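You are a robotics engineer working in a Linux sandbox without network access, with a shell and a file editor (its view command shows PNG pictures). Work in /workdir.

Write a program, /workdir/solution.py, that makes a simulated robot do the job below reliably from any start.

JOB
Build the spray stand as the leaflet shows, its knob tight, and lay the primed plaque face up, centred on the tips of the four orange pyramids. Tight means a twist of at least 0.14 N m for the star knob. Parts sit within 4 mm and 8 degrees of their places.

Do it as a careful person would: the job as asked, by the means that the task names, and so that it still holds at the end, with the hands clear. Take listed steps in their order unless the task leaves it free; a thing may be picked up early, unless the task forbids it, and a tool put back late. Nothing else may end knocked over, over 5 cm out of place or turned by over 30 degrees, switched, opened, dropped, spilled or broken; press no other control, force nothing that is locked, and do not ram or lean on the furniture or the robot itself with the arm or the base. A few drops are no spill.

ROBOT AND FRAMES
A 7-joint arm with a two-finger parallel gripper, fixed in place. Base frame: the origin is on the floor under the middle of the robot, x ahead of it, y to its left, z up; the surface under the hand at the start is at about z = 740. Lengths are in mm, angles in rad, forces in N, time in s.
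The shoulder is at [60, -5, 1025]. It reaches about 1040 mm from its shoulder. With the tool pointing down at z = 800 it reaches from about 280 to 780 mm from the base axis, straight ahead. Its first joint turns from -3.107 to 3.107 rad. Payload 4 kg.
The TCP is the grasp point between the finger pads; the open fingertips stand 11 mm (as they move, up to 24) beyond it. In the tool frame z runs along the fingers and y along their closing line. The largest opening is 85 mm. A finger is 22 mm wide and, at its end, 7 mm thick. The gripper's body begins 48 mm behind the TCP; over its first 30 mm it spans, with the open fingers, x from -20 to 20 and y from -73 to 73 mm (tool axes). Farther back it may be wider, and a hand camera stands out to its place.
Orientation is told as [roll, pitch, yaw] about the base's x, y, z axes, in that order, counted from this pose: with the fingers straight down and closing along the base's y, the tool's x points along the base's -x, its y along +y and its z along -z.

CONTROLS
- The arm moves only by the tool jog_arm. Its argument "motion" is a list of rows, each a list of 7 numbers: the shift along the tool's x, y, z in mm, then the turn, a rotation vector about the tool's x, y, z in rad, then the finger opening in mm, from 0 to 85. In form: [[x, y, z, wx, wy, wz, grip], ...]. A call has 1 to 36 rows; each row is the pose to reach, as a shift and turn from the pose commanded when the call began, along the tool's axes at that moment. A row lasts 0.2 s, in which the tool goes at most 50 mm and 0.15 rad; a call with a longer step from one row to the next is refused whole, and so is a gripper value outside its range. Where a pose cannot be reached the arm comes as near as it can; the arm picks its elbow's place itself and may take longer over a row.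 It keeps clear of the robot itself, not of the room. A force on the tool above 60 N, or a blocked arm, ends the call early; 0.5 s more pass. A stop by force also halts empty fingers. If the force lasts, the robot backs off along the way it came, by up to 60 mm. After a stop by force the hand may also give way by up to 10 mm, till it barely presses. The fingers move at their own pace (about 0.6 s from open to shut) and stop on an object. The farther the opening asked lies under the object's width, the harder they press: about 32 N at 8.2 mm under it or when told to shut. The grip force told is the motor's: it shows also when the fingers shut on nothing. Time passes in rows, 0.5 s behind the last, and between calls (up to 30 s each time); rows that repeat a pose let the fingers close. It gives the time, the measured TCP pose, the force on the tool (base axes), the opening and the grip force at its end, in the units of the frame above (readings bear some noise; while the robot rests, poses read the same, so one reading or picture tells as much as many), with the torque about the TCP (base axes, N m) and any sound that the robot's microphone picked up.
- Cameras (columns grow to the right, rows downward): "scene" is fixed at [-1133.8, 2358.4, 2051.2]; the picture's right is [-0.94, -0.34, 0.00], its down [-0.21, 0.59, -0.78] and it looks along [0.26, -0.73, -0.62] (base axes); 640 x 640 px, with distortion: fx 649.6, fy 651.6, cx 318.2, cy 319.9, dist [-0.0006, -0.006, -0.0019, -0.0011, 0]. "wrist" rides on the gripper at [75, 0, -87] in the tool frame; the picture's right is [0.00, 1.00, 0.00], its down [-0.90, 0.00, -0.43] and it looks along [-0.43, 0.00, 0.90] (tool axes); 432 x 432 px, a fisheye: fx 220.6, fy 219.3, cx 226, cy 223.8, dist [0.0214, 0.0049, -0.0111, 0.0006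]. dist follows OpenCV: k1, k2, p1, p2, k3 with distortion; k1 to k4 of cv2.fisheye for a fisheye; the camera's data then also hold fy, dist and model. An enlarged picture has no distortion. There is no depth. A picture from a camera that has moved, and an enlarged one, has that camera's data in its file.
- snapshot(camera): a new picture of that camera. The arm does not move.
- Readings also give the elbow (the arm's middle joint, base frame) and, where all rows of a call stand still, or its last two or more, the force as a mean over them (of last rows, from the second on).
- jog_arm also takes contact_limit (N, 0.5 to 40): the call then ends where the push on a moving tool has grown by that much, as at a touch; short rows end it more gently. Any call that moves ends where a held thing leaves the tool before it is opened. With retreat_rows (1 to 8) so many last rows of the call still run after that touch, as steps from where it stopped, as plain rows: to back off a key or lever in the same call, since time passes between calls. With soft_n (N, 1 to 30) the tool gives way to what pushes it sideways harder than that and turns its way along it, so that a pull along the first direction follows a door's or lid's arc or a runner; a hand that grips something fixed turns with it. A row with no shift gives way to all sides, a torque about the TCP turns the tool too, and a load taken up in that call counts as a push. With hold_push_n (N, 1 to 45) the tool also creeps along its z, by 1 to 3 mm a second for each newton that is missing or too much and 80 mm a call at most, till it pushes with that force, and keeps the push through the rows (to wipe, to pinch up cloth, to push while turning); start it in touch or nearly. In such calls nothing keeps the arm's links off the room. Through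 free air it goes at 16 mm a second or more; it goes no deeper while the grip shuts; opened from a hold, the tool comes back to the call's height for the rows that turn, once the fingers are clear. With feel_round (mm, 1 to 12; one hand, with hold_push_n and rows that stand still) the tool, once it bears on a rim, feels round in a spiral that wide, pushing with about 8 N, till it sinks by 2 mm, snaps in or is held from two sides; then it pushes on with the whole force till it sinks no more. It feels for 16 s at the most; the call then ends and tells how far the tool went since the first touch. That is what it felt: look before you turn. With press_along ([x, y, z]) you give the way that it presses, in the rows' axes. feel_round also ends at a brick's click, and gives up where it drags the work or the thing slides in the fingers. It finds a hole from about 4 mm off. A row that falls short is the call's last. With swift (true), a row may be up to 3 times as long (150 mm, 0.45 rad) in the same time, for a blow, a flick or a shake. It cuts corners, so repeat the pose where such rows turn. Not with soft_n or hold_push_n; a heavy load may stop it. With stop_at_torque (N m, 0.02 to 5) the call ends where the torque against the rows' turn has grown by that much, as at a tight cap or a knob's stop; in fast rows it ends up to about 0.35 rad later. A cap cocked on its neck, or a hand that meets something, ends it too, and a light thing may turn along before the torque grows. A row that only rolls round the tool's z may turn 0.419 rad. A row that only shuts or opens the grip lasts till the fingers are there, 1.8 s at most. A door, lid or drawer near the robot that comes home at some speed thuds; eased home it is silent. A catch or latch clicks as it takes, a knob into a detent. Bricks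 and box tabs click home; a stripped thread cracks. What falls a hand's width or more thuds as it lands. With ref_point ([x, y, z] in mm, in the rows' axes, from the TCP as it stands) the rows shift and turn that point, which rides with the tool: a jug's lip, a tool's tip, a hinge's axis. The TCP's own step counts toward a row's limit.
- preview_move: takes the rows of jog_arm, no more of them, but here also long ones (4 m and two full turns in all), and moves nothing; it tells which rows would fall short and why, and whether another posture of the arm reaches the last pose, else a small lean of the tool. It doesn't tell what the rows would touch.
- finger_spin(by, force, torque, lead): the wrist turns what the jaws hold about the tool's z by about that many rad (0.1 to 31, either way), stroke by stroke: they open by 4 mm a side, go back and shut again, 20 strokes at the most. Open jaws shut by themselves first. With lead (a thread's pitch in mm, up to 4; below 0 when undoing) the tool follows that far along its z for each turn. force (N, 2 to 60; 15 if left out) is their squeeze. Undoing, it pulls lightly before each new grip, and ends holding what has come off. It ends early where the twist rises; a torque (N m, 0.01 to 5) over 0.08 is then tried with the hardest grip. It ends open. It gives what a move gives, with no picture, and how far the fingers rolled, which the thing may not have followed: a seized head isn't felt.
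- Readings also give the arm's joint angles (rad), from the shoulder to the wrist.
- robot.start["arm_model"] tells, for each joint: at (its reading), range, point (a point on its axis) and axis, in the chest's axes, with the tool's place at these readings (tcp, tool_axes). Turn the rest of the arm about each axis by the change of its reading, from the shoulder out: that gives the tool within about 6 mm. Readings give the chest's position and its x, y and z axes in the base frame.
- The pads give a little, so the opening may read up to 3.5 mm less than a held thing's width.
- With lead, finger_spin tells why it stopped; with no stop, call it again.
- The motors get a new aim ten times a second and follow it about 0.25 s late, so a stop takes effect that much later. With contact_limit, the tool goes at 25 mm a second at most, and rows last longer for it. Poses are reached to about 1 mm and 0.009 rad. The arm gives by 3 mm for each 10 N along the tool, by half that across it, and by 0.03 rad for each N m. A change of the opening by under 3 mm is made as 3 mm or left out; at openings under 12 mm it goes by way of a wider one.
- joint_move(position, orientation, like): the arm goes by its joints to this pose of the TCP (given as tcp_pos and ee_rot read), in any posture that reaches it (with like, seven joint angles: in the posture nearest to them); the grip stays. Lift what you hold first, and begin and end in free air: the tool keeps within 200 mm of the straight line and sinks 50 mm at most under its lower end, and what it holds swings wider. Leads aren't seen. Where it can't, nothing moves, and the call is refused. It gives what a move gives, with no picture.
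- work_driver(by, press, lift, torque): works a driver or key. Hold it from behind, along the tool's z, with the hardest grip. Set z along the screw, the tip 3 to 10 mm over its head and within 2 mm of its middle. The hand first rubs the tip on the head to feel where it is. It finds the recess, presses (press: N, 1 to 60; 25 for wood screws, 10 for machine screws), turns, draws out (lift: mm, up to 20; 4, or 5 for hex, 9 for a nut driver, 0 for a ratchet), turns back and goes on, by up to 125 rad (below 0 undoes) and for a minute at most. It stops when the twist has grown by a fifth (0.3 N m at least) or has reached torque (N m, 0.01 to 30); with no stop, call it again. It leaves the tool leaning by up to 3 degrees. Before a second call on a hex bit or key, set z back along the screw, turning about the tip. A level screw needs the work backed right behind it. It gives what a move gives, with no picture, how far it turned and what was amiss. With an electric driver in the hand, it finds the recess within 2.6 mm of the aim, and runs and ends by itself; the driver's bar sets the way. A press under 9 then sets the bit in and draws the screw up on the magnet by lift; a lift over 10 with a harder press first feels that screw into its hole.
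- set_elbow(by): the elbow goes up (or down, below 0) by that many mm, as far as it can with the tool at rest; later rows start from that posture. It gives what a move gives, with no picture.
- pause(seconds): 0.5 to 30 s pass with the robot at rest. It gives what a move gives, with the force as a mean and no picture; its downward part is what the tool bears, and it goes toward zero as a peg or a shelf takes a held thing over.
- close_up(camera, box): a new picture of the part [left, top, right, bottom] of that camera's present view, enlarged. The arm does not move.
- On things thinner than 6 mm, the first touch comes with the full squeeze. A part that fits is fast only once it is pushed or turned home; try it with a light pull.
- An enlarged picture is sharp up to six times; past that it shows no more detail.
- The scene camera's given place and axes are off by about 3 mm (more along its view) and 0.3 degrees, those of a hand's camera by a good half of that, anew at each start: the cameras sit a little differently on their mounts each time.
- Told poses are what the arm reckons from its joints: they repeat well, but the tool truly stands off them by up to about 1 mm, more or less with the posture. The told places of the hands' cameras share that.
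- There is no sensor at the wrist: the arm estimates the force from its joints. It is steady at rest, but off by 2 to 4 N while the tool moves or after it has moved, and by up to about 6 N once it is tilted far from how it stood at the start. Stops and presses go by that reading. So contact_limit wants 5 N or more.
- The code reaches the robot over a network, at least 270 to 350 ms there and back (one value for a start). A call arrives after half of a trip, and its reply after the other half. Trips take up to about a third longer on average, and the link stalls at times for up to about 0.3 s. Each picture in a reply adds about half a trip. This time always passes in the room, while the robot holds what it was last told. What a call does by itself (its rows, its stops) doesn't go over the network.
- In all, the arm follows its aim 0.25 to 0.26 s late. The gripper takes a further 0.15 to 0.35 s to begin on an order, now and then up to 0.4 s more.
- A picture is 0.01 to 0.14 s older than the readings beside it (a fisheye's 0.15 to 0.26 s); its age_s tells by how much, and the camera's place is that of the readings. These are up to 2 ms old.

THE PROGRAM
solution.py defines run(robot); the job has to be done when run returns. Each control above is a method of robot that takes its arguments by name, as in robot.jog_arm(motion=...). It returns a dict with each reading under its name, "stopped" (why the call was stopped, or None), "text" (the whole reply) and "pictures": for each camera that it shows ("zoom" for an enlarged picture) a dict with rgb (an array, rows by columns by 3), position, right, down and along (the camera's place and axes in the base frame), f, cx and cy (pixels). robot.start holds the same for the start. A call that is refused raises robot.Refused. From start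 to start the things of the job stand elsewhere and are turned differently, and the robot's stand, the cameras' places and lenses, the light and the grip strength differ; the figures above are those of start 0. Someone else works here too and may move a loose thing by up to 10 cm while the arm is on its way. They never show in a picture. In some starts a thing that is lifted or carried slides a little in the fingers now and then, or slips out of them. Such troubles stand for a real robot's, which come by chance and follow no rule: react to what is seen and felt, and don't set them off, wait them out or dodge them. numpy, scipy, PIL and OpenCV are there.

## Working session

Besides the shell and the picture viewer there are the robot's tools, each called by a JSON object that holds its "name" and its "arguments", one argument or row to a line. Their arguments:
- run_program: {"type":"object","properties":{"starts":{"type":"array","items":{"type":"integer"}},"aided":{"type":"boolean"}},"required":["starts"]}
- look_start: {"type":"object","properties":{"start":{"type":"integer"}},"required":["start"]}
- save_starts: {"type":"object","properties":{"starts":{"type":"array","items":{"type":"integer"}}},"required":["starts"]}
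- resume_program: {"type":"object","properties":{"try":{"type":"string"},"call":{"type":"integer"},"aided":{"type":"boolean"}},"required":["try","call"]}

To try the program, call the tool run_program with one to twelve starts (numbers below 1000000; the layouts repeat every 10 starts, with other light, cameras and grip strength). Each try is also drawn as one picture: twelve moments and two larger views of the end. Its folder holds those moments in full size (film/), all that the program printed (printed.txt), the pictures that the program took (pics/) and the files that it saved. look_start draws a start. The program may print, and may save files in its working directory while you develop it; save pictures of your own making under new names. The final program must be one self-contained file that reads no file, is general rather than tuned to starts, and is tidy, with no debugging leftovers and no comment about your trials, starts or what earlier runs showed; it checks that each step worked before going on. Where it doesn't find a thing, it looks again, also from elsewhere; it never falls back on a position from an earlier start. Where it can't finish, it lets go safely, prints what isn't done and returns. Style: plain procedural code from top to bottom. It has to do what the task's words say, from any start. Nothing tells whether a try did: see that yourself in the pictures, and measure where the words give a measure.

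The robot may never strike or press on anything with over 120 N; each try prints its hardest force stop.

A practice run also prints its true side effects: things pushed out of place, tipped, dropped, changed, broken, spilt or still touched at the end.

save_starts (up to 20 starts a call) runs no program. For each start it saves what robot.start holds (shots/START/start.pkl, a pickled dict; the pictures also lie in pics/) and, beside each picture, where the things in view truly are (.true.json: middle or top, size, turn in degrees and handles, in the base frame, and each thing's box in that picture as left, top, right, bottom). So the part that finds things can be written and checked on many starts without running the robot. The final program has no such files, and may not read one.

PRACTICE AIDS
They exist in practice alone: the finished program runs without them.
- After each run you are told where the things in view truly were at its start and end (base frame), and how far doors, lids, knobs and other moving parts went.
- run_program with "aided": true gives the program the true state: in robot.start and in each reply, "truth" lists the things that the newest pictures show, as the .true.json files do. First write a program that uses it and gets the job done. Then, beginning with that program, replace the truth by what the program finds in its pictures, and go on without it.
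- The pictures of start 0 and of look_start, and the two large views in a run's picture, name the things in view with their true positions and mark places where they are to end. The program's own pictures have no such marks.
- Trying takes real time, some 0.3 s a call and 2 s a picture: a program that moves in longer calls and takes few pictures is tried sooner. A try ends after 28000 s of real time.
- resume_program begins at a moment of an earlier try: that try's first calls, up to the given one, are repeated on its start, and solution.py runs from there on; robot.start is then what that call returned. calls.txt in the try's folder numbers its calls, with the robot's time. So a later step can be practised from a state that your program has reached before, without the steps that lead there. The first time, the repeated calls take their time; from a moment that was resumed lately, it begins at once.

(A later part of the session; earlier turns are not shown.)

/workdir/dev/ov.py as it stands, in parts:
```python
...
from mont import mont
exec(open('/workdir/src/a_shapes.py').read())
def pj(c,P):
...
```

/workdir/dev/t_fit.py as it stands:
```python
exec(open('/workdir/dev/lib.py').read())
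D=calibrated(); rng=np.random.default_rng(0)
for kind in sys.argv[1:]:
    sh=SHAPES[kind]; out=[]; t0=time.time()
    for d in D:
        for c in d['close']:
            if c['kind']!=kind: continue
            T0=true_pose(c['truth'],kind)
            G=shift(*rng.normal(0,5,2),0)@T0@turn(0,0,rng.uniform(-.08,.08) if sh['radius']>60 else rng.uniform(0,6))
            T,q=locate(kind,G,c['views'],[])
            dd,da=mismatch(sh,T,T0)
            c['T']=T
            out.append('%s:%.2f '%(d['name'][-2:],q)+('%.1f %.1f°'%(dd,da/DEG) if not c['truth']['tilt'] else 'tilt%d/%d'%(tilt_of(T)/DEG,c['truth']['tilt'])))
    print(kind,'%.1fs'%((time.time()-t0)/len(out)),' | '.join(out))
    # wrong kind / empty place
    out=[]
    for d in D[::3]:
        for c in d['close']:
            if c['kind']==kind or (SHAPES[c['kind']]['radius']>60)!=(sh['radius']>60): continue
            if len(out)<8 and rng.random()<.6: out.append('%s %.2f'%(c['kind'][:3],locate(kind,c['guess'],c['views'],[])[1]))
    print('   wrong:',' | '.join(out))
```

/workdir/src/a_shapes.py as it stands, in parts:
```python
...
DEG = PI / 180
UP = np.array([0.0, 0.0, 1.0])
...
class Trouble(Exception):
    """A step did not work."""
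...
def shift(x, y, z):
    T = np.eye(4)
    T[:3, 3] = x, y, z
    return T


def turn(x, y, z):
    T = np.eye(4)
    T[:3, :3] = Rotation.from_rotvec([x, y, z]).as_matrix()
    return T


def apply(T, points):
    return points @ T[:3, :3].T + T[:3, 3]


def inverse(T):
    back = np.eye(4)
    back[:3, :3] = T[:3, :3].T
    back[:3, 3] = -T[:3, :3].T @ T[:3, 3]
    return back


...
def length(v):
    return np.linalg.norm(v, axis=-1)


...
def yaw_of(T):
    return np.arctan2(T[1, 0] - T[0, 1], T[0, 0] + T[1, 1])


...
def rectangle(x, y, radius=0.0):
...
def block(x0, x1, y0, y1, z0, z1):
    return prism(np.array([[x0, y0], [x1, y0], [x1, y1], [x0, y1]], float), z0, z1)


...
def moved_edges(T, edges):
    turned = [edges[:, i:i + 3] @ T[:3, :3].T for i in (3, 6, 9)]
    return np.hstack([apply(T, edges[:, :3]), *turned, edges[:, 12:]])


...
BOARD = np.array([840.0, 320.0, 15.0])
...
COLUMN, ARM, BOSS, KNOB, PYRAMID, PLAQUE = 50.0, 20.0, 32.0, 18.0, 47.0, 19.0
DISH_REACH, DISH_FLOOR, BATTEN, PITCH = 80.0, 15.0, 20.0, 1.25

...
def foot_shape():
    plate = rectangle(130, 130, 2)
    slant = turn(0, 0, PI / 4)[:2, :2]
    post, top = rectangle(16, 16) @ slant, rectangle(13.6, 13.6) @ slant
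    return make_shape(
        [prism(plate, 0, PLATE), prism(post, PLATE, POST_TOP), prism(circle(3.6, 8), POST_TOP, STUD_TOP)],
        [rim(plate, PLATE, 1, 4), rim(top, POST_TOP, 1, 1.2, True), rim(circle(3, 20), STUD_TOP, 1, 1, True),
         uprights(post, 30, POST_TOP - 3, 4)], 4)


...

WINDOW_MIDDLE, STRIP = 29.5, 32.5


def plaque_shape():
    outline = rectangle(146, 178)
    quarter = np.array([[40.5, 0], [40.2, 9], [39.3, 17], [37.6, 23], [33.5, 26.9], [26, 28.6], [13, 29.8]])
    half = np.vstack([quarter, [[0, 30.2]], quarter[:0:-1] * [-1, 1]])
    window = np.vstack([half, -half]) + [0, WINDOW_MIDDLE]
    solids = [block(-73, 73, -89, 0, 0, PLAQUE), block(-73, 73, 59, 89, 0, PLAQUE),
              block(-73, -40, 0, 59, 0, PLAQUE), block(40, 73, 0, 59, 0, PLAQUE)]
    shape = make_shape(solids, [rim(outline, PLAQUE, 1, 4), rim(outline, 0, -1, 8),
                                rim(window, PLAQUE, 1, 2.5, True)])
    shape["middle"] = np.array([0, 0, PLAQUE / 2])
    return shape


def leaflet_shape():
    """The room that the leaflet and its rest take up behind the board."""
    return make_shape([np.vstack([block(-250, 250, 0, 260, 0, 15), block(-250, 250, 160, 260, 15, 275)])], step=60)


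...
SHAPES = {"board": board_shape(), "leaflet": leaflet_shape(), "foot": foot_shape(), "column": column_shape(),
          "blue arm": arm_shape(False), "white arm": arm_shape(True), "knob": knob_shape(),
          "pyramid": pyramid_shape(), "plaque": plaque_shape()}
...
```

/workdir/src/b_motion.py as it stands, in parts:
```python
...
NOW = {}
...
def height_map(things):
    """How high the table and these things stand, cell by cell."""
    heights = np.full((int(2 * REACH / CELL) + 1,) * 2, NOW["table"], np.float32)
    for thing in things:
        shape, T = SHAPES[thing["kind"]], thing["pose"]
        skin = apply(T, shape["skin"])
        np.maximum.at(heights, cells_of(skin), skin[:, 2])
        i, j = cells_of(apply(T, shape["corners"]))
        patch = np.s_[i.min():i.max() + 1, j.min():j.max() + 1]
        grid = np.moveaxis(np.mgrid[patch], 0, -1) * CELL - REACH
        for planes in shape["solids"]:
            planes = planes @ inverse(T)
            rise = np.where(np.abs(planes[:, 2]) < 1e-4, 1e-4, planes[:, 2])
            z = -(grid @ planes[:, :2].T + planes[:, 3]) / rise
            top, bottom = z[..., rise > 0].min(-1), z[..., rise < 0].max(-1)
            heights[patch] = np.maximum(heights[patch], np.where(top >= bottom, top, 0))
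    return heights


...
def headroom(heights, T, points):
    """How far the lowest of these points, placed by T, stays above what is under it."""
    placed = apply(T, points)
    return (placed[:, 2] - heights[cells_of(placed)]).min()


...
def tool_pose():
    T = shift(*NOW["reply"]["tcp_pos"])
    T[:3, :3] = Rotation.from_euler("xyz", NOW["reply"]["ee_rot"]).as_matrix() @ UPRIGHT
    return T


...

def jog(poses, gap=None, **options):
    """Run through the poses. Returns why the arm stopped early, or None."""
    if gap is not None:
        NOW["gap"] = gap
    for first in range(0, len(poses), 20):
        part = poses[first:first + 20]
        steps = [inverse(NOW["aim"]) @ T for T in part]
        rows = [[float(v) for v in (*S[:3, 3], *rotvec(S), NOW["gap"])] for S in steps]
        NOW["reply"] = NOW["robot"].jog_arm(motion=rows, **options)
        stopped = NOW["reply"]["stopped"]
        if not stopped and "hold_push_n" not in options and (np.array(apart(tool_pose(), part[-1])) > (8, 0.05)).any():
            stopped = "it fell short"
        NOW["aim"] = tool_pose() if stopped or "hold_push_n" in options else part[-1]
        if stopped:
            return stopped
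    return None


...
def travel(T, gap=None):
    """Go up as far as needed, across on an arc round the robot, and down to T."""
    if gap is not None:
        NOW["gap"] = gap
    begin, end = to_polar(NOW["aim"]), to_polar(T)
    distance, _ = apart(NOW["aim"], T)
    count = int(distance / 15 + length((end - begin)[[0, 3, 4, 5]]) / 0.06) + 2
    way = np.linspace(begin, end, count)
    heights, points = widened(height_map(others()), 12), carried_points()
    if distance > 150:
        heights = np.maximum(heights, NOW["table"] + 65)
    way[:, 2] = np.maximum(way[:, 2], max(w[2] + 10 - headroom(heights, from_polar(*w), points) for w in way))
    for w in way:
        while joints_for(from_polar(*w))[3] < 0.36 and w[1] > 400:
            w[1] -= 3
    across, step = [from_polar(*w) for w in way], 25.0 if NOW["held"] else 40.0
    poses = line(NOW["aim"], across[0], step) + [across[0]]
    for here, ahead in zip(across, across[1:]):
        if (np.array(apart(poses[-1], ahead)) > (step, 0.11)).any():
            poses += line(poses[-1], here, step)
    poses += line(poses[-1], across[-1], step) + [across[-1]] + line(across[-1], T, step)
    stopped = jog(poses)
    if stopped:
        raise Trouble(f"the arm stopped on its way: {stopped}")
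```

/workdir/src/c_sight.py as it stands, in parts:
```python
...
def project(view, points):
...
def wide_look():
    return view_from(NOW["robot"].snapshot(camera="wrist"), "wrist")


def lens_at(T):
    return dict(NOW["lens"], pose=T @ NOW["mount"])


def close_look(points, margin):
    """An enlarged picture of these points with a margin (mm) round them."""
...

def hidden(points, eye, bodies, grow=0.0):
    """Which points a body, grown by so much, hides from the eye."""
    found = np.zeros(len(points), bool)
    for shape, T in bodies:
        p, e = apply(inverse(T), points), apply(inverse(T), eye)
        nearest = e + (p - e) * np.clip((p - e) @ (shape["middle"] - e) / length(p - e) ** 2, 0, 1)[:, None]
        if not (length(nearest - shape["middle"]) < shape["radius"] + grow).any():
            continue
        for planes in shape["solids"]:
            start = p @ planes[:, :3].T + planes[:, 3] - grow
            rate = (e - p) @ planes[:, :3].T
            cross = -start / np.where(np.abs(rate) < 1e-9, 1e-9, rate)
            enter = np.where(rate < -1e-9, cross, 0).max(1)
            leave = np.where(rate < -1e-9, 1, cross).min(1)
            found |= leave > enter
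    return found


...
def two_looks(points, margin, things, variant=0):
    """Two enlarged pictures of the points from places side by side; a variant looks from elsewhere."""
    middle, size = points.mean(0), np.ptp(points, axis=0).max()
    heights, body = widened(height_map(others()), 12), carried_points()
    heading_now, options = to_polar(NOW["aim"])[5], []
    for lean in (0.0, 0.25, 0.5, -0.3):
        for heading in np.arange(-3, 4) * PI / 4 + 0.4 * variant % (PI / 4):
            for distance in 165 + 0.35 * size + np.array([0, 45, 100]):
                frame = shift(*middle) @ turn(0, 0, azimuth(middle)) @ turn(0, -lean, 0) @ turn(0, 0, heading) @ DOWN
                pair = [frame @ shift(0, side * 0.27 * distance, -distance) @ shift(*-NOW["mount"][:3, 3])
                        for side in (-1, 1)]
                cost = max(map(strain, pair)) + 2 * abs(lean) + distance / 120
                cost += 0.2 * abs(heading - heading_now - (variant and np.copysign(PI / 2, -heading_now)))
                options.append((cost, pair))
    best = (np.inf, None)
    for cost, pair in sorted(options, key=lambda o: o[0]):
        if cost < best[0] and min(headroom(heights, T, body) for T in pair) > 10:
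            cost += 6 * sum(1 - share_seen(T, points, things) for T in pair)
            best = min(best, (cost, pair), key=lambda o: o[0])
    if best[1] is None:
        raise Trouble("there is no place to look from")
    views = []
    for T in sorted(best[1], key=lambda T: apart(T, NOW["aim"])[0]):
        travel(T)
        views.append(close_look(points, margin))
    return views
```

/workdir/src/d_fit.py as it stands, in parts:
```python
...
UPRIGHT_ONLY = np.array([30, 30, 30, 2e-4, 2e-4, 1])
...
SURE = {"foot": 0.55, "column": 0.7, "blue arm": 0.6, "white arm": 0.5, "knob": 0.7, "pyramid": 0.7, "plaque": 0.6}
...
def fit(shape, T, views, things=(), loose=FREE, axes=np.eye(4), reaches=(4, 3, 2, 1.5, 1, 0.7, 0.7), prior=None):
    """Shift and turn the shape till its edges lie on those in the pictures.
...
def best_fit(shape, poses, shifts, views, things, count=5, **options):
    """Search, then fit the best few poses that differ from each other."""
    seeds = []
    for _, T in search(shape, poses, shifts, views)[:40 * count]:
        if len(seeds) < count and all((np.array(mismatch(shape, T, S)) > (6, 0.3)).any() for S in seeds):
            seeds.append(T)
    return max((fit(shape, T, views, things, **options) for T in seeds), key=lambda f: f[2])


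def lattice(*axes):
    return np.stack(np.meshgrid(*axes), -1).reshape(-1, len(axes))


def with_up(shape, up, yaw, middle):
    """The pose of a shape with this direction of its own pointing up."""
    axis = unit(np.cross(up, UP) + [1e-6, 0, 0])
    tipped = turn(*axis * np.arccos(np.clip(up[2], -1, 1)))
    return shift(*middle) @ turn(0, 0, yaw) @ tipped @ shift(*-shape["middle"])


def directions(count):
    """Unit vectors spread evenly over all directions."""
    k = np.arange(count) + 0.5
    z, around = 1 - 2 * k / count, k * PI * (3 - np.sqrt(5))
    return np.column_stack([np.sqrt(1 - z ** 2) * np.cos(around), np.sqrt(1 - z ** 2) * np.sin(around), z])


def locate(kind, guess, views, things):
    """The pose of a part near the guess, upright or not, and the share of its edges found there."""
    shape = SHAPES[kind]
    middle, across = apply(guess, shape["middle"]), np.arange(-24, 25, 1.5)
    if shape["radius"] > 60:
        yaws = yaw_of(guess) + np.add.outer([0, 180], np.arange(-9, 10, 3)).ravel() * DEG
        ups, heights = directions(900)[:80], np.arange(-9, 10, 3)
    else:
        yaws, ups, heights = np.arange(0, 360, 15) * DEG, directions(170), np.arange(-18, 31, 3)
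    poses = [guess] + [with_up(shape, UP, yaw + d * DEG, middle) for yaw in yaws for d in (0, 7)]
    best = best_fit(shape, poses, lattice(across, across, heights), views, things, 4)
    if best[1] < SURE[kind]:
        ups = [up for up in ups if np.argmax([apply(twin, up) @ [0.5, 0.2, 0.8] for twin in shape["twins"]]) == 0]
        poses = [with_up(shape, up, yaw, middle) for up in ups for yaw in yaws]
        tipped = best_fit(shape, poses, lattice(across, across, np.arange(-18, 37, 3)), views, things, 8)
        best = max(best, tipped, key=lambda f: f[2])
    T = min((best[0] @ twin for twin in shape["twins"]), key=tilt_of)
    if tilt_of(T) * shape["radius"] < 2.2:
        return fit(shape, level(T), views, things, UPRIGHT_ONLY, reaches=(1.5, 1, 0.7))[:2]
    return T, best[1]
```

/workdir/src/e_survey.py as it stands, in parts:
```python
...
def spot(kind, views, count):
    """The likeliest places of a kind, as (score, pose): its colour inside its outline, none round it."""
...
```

View /workdir/pics/a.png

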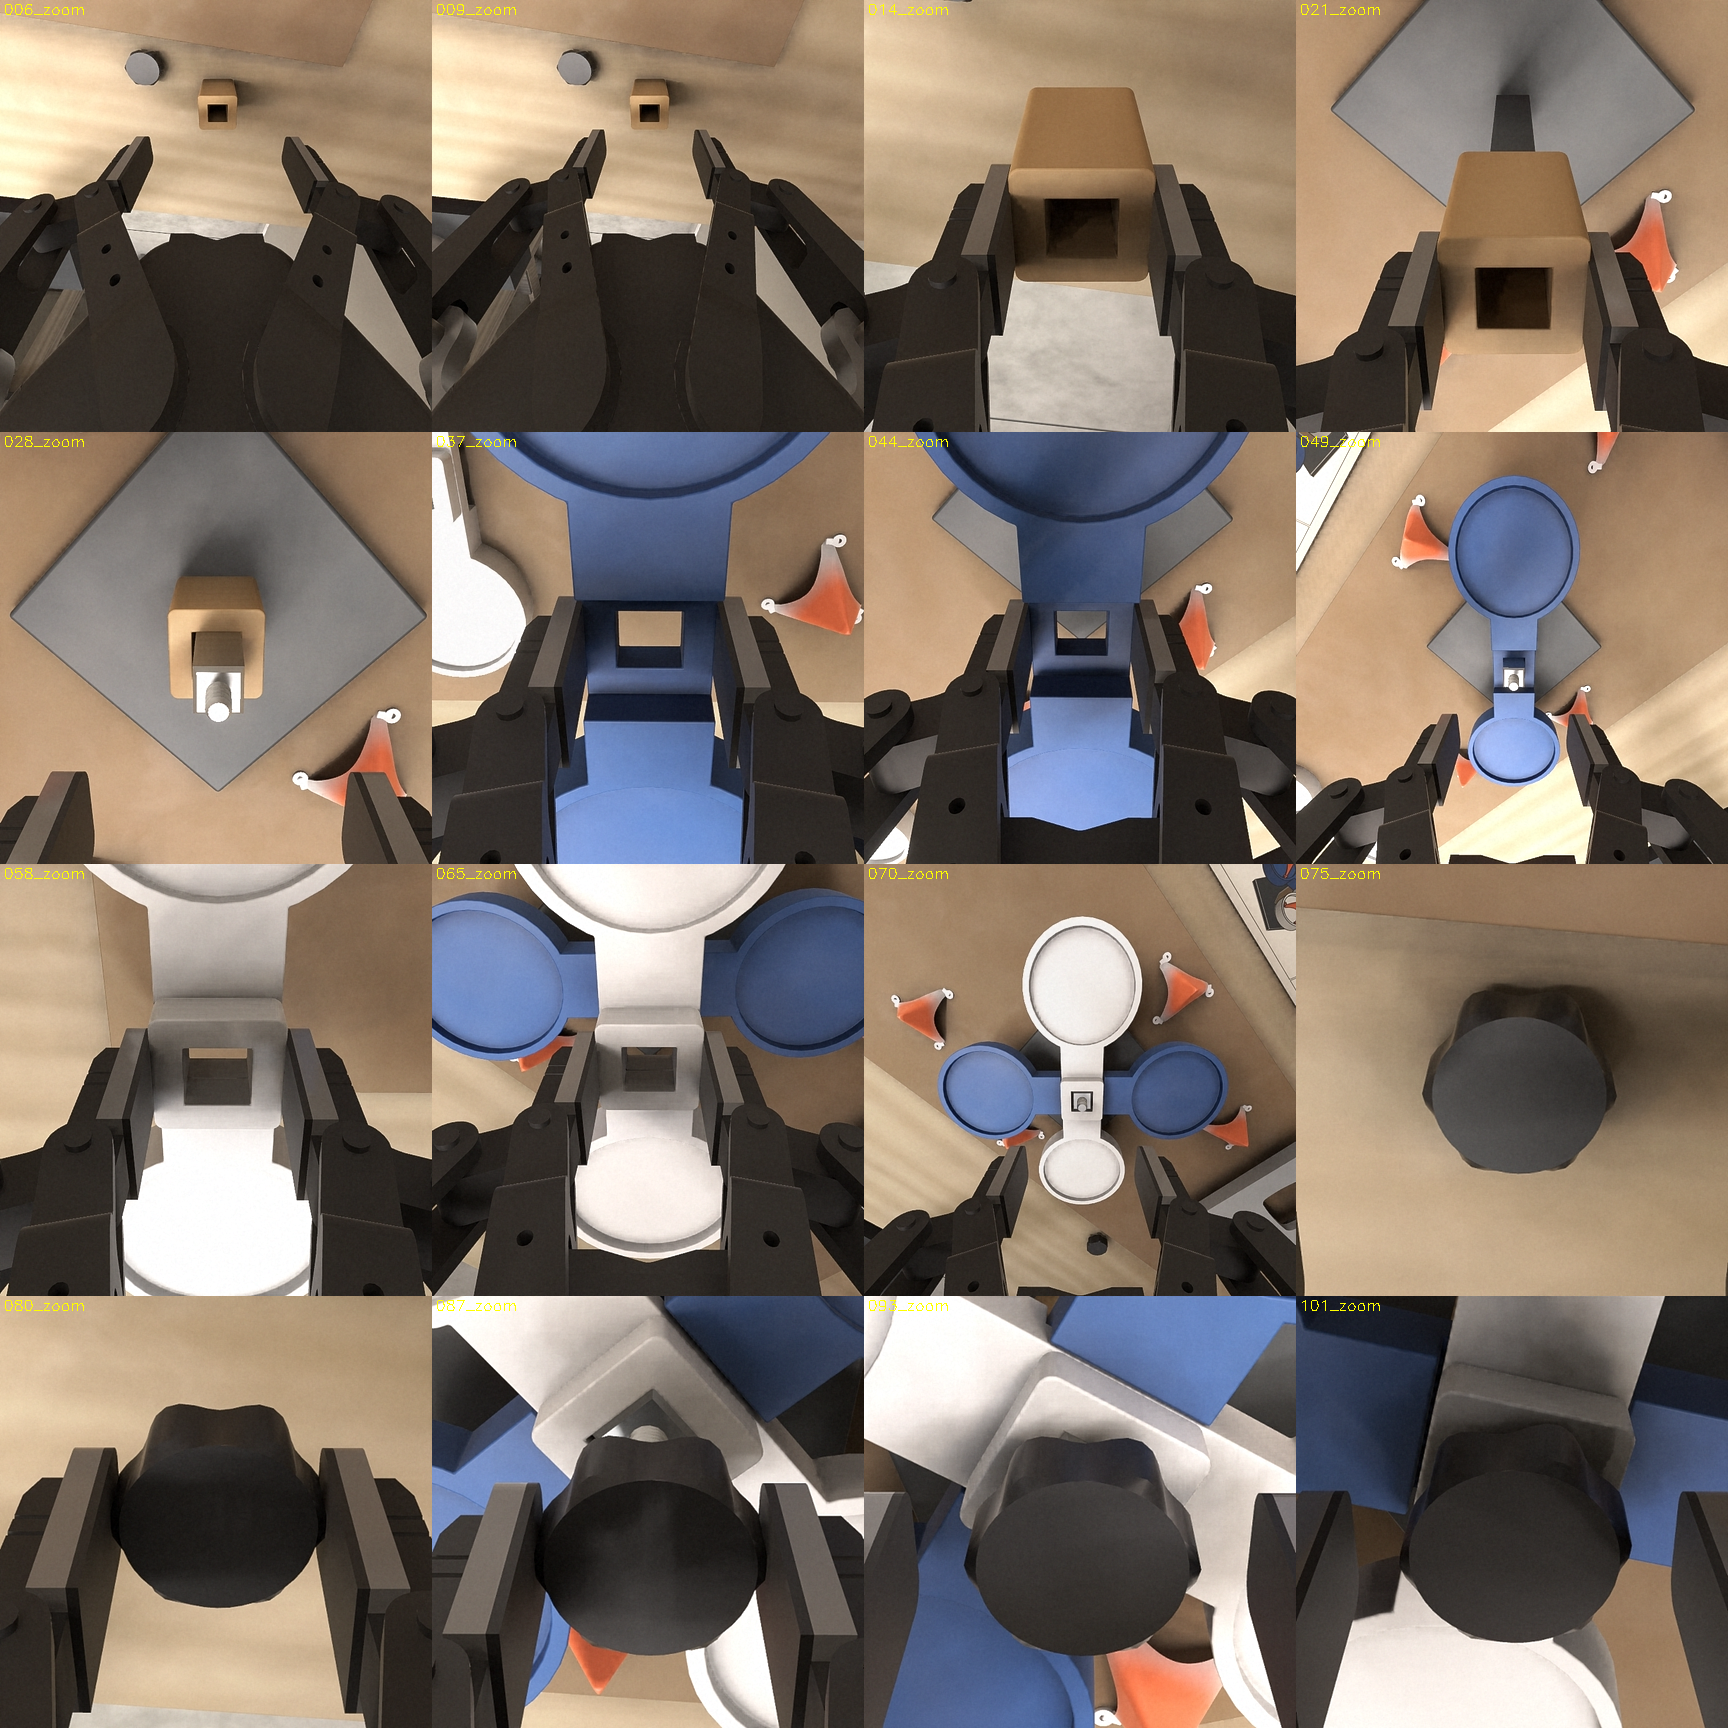

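```bash
cd /workdir; python3 - <<'E'
s=open('src/a_shapes.py').read()
s=s.replace('''    plate = rectangle(130, 130, 2)
''','''    plate = rectangle(128.6, 128.6, 2)
''').replace("rectangle(13.6, 13.6)","rectangle(14.4, 14.4)")
s=s.replace('''    quarter = np.array([[40.5, 0], [40.2, 9], [39.3, 17], [37.6, 23], [33.5, 26.9], [26, 28.6], [13, 29.8]])
    half = np.vstack([quarter, [[0, 30.2]], quarter[:0:-1] * [-1, 1]])''','''    quarter = np.array([[39.65, 0], [39.3, 9], [38.5, 17], [36.4, 23], [32.6, 25.2], [26, 26.1], [13, 27.1]])
    half = np.vstack([quarter, [[0, 27.4]], quarter[:0:-1] * [-1, 1]])''')
s=s.replace('''WINDOW_MIDDLE, STRIP = 29.5, 32.5


''','').replace("[0, WINDOW_MIDDLE]","[0, WINDOW]").replace("DISH_REACH, DISH_FLOOR, BATTEN, PITCH = 80.0, 15.0, 20.0, 1.25","DISH_REACH, DISH_FLOOR, WINDOW, PITCH = 80.0, 15.0, 29.3, 1.25")
s=s.replace('''    solids = [block(-73, 73, -89, 0, 0, PLAQUE), block(-73, 73, 59, 89, 0, PLAQUE),
              block(-73, -40, 0, 59, 0, PLAQUE), block(40, 73, 0, 59, 0, PLAQUE)]''','''    solids = [block(-73, 73, -89, 2, 0, PLAQUE), block(-73, 73, 56.6, 89, 0, PLAQUE),
              block(-73, -39.6, 2, 56.6, 0, PLAQUE), block(39.6, 73, 2, 56.6, 0, PLAQUE)]''')
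s=s.replace('''def leaflet_shape():''','''def joined_shape(things):
    """These things as one shape, in the frame of the first."""
    parts = [(SHAPES[t["kind"]], inverse(things[0]["pose"]) @ t["pose"]) for t in things]
    skin = np.vstack([apply(T, shape["skin"]) for shape, T in parts])
    return {"solids": [planes @ inverse(T) for shape, T in parts for planes in shape["solids"]], "skin": skin,
            "edges": np.vstack([moved_edges(T, shape["edges"]) for shape, T in parts]),
            "middle": skin.mean(0), "radius": length(skin - skin.mean(0)).max(), "twins": [np.eye(4)]}


def leaflet_shape():''')
open('src/a_shapes.py','w').write(s)

s=open('src/b_motion.py').read()
s=s.replace('''    """How high the table and these things stand, cell by cell."""''','''    """How high the table, the board, the leaflet and these things stand, cell by cell."""''').replace('''    for thing in things:
        shape, T = SHAPES[thing["kind"]], thing["pose"]
        skin''','''    for thing in NOW["fixtures"] + things:
        shape, T = SHAPES[thing["kind"]], thing["pose"]
        skin''')
s=s.replace('''        if stopped:
            return stopped
    return None
''','''        check_still_held()
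        if stopped:
            return stopped
    return None
''').replace('''def jog(poses''','''def check_still_held():
    thing = NOW["held"]
    if thing:
        thing["pose"] = tool_pose() @ NOW["hold"]
        if "left the tool" in str(NOW["reply"]["stopped"]) or NOW["reply"]["finger_gap"] < 12:
            NOW["held"], thing["known"] = None, False
            thing["pose"] = shift(*thing["pose"][:2, 3], NOW["table"] + BOARD[2]) @ turn(0, 0, yaw_of(thing["pose"]))
            raise Trouble(f"the {thing['kind']} slipped out of the fingers")


def jog(poses''')
s=s.replace("max(w[2] + 10 - headroom(","max(w[2] + 14 - headroom(")
open('src/b_motion.py','w').write(s)

s=open('src/c_sight.py').read()
s=s.replace('''def hidden(points''','''def looks_at(points, margin, spot=None):
    """Pictures of the points: one enlarged, or for a wide spread the whole view and an enlarged spot."""
    if np.ptp(project(lens_at(tool_pose()), points), axis=0).max() < 120:
        return [close_look(points, margin)]
    distance = length((points - (points.mean(0) if spot is None else spot))[:, :2])
    return [wide_look(), close_look(points[distance < distance.min() + 42], 6)]


def hidden(points''').replace("views.append(close_look(points, margin))","views += looks_at(points, margin)").replace('"""Two enlarged pictures of the points from places side by side;','"""Pictures of the points from two places side by side;')
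open('src/c_sight.py','w').write(s)

s=open('src/d_fit.py').read()
s=s.replace("> (6, 0.3)).any()","> (3.5, 10 / shape[\"radius\"])).any()")
a=s.index('def locate')
s=s[:a]+'''def locate(shape, guess, views, things, sure):
    """The pose of a shape near the guess, upright or not, and the share of its edges found there."""
    middle, across = apply(guess, shape["middle"]), np.arange(-24, 25, 1.5)
    if shape["radius"] > 60:
        yaws = yaw_of(guess) + np.add.outer([0, 180], np.arange(-9, 10, 3)).ravel() * DEG
        ups, heights, between = directions(900)[:80], np.arange(-9, 10, 3), 1.5 * DEG
    else:
        yaws, ups, heights, between = np.arange(0, 360, 15) * DEG, directions(260), np.arange(-18, 31, 3), 7 * DEG
    poses = [with_up(shape, UP, yaw + d, middle) for yaw in yaws for d in (0, between)]
    upright = best_fit(shape, poses, lattice(across, across, heights), views, things, 6, loose=UPRIGHT_ONLY)
    best = max((fit(shape, T, views, things, reaches=(3, 2, 1.5, 1, 0.7)) for T in (upright[0], guess)),
               key=lambda f: f[2])
    if max(best[1], upright[1]) < sure:
        ups = [up for up in ups if np.argmax([apply(twin, up) @ [0.5, 0.2, 0.8] for twin in shape["twins"]]) == 0]
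        poses = [with_up(shape, up, yaw, middle) for up in ups for yaw in yaws]
        tipped = best_fit(shape, poses, lattice(across, across, np.arange(-18, 37, 3)), views, things, 12)
        best = max(best, tipped, key=lambda f: f[2])
    T = min((best[0] @ twin for twin in shape["twins"]), key=tilt_of)
    return upright[:2] if upright[2] > best[2] - 0.06 * abs(best[2]) else (T, best[1])
'''
open('src/d_fit.py','w').write(s)
s=open('dev/t_fit.py').read()
s=s.replace("locate(kind,G,c['views'],[])","locate(sh,G,c['views'],[],SURE[kind])").replace("locate(kind,c['guess'],c['views'],[])","locate(sh,c['guess'],c['views'],[],SURE[kind])")
open('dev/t_fit.py','w').write(s)
E
(python3 dev/t_fit.py foot 'blue arm' 'white arm' plaque > /tmp/o1 &) ; python3 dev/t_fit.py column knob pyramid; sleep 25; cat /tmp/o1
```

```text
column 0.8s 10:0.89 0.4 0.1° | 18:0.89 0.8 0.1° | 20:0.92 0.9 0.1° | 21:0.91 0.3 0.2° | 22:0.89 tilt89/90 | 23:0.90 0.7 0.3° | 24:0.91 1.1 0.4° | 25:0.86 tilt89/90 | 26:0.77 0.9 0.4° | 27:0.80 tilt89/90 | 28:0.90 1.1 0.1° | 29:0.85 0.9 0.0°
   wrong: pyr 0.26 | pyr 0.31 | kno 0.35 | pyr 0.26 | pyr 0.30 | pyr 0.30 | pyr 0.26 | pyr 0.27
knob 0.4s 10:0.86 0.3 0.4° | 18:0.86 0.5 0.7° | 20:0.81 0.5 0.6° | 21:0.83 0.1 0.4° | 22:0.84 0.4 0.1° | 23:0.84 tilt24/25 | 24:0.80 tilt57/58 | 25:0.75 tilt33/33 | 26:0.79 tilt24/26 | 27:0.85 0.5 0.5° | 28:0.89 0.6 0.5° | 29:0.88 0.0 0.3°
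   wrong: pyr 0.36 | pyr 0.29 | pyr 0.35 | pyr 0.35 | pyr 0.34 | col 0.30
pyramid 0.7s 10:0.89 0.3 0.1° | 10:0.89 0.4 0.5° | 10:0.90 tilt18/19 | 10:0.88 1.0 0.6° | 18:0.86 0.8 0.5° | 18:0.82 0.3 0.1° | 18:0.81 0.8 0.1° | 18:0.87 0.4 0.1° | 20:0.89 0.6 0.1° | 20:0.90 0.7 0.4° | 20:0.88 tilt18/19 | 20:0.89 0.5 0.5° | 21:0.89 0.3 0.0° | 21:0.89 1.0 0.3° | 21:0.90 0.8 0.5° | 21:0.90 0.6 0.3° | 22:0.84 0.9 0.2° | 22:0.84 0.5 0.6° | 22:0.87 tilt19/20 | 22:0.86 0.6 0.7° | 23:0.88 0.6 0.0° | 23:0.90 0.7 0.4° | 23:0.88 0.9 0.0° | 23:0.89 0.6 0.1° | 24:0.86 1.0 0.0° | 24:0.90 0.6 0.1° | 24:0.88 1.7 0.2° | 24:0.85 tilt19/20 | 25:0.89 0.5 0.2° | 25:0.90 0.6 0.2° | 25:0.89 0.3 0.7° | 25:0.89 1.2 0.1° | 26:0.89 1.0 0.2° | 26:0.89 0.6 0.2° | 26:0.90 1.1 0.6° | 26:0.90 0.6 0.0° | 27:0.89 0.4 0.1° | 27:0.91 0.3 0.2° | 27:0.90 0.8 0.1° | 27:0.85 0.3 0.5° | 28:0.88 0.4 0.4° | 28:0.90 0.5 0.0° | 28:0.88 1.1 0.1° | 28:0.90 0.6 0.1° | 29:0.89 0.6 0.0° | 29:0.87 0.6 0.3° | 29:0.87 tilt18/19 | 29:0.89 0.4 0.4°
   wrong: col 0.42 | col 0.37 | col 0.54 | kno 0.51
foot 0.4s 10:0.79 1.0 0.3° | 18:0.78 0.8 0.1° | 20:0.79 0.6 0.1° | 21:0.77 1.0 0.1° | 22:0.76 0.4 0.2° | 23:0.69 1.2 0.2° | 24:0.75 1.1 0.3° | 25:0.76 0.4 0.1° | 26:0.79 0.9 0.4° | 27:0.74 0.6 0.0° | 28:0.79 0.8 0.1° | 29:0.78 0.6 0.1°
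   wrong: whi 0.23 | whi 0.20 | blu 0.18 | pla 0.32 | whi 0.22 | blu 0.15 | pla 0.34 | blu 0.14
blue arm 1.2s 10:0.51 0.8 1.4° | 18:0.54 0.8 0.2° | 20:0.57 0.6 0.1° | 21:0.60 0.7 0.0° | 22:0.59 0.5 0.1° | 23:0.63 0.5 0.0° | 24:0.58 0.8 0.2° | 25:0.58 0.1 0.2° | 26:0.40 4.1 3.6° | 27:0.61 0.4 0.1° | 28:0.54 0.7 1.3° | 29:0.63 0.5 0.3°
   wrong: whi 0.38 | foo 0.13 | pla 0.10
white arm 0.9s 10:0.43 0.5 3.9° | 18:0.51 0.9 0.1° | 20:0.46 1.7 2.9° | 21:0.58 0.8 0.0° | 22:0.63 1.0 0.1° | 23:0.60 1.0 0.8° | 24:0.72 0.8 0.2° | 25:0.61 0.9 0.2° | 26:0.55 1.1 0.7° | 27:0.59 0.3 0.0° | 28:0.53 1.4 0.0° | 29:0.67 0.7 0.1°
   wrong: blu 0.30 | foo 0.10 | pla 0.11 | blu 0.51 | foo 0.12 | blu 0.53 | foo 0.12
plaque 0.4s 10:0.87 0.8 0.0° | 18:0.87 0.6 0.1° | 20:0.91 0.9 0.1° | 21:0.93 0.8 0.0° | 22:0.92 0.3 0.2° | 23:0.91 1.3 0.0° | 24:0.88 1.3 0.2° | 25:0.93 0.4 0.2° | 26:0.91 0.6 0.2° | 27:0.95 0.7 0.0° | 28:0.81 0.8 0.1° | 29:0.90 0.6 0.1°
   wrong: whi 0.17 | whi 0.20 | blu 0.13 | whi 0.19 | blu 0.17 | foo 0.23 | whi 0.18 | blu 0.16
```

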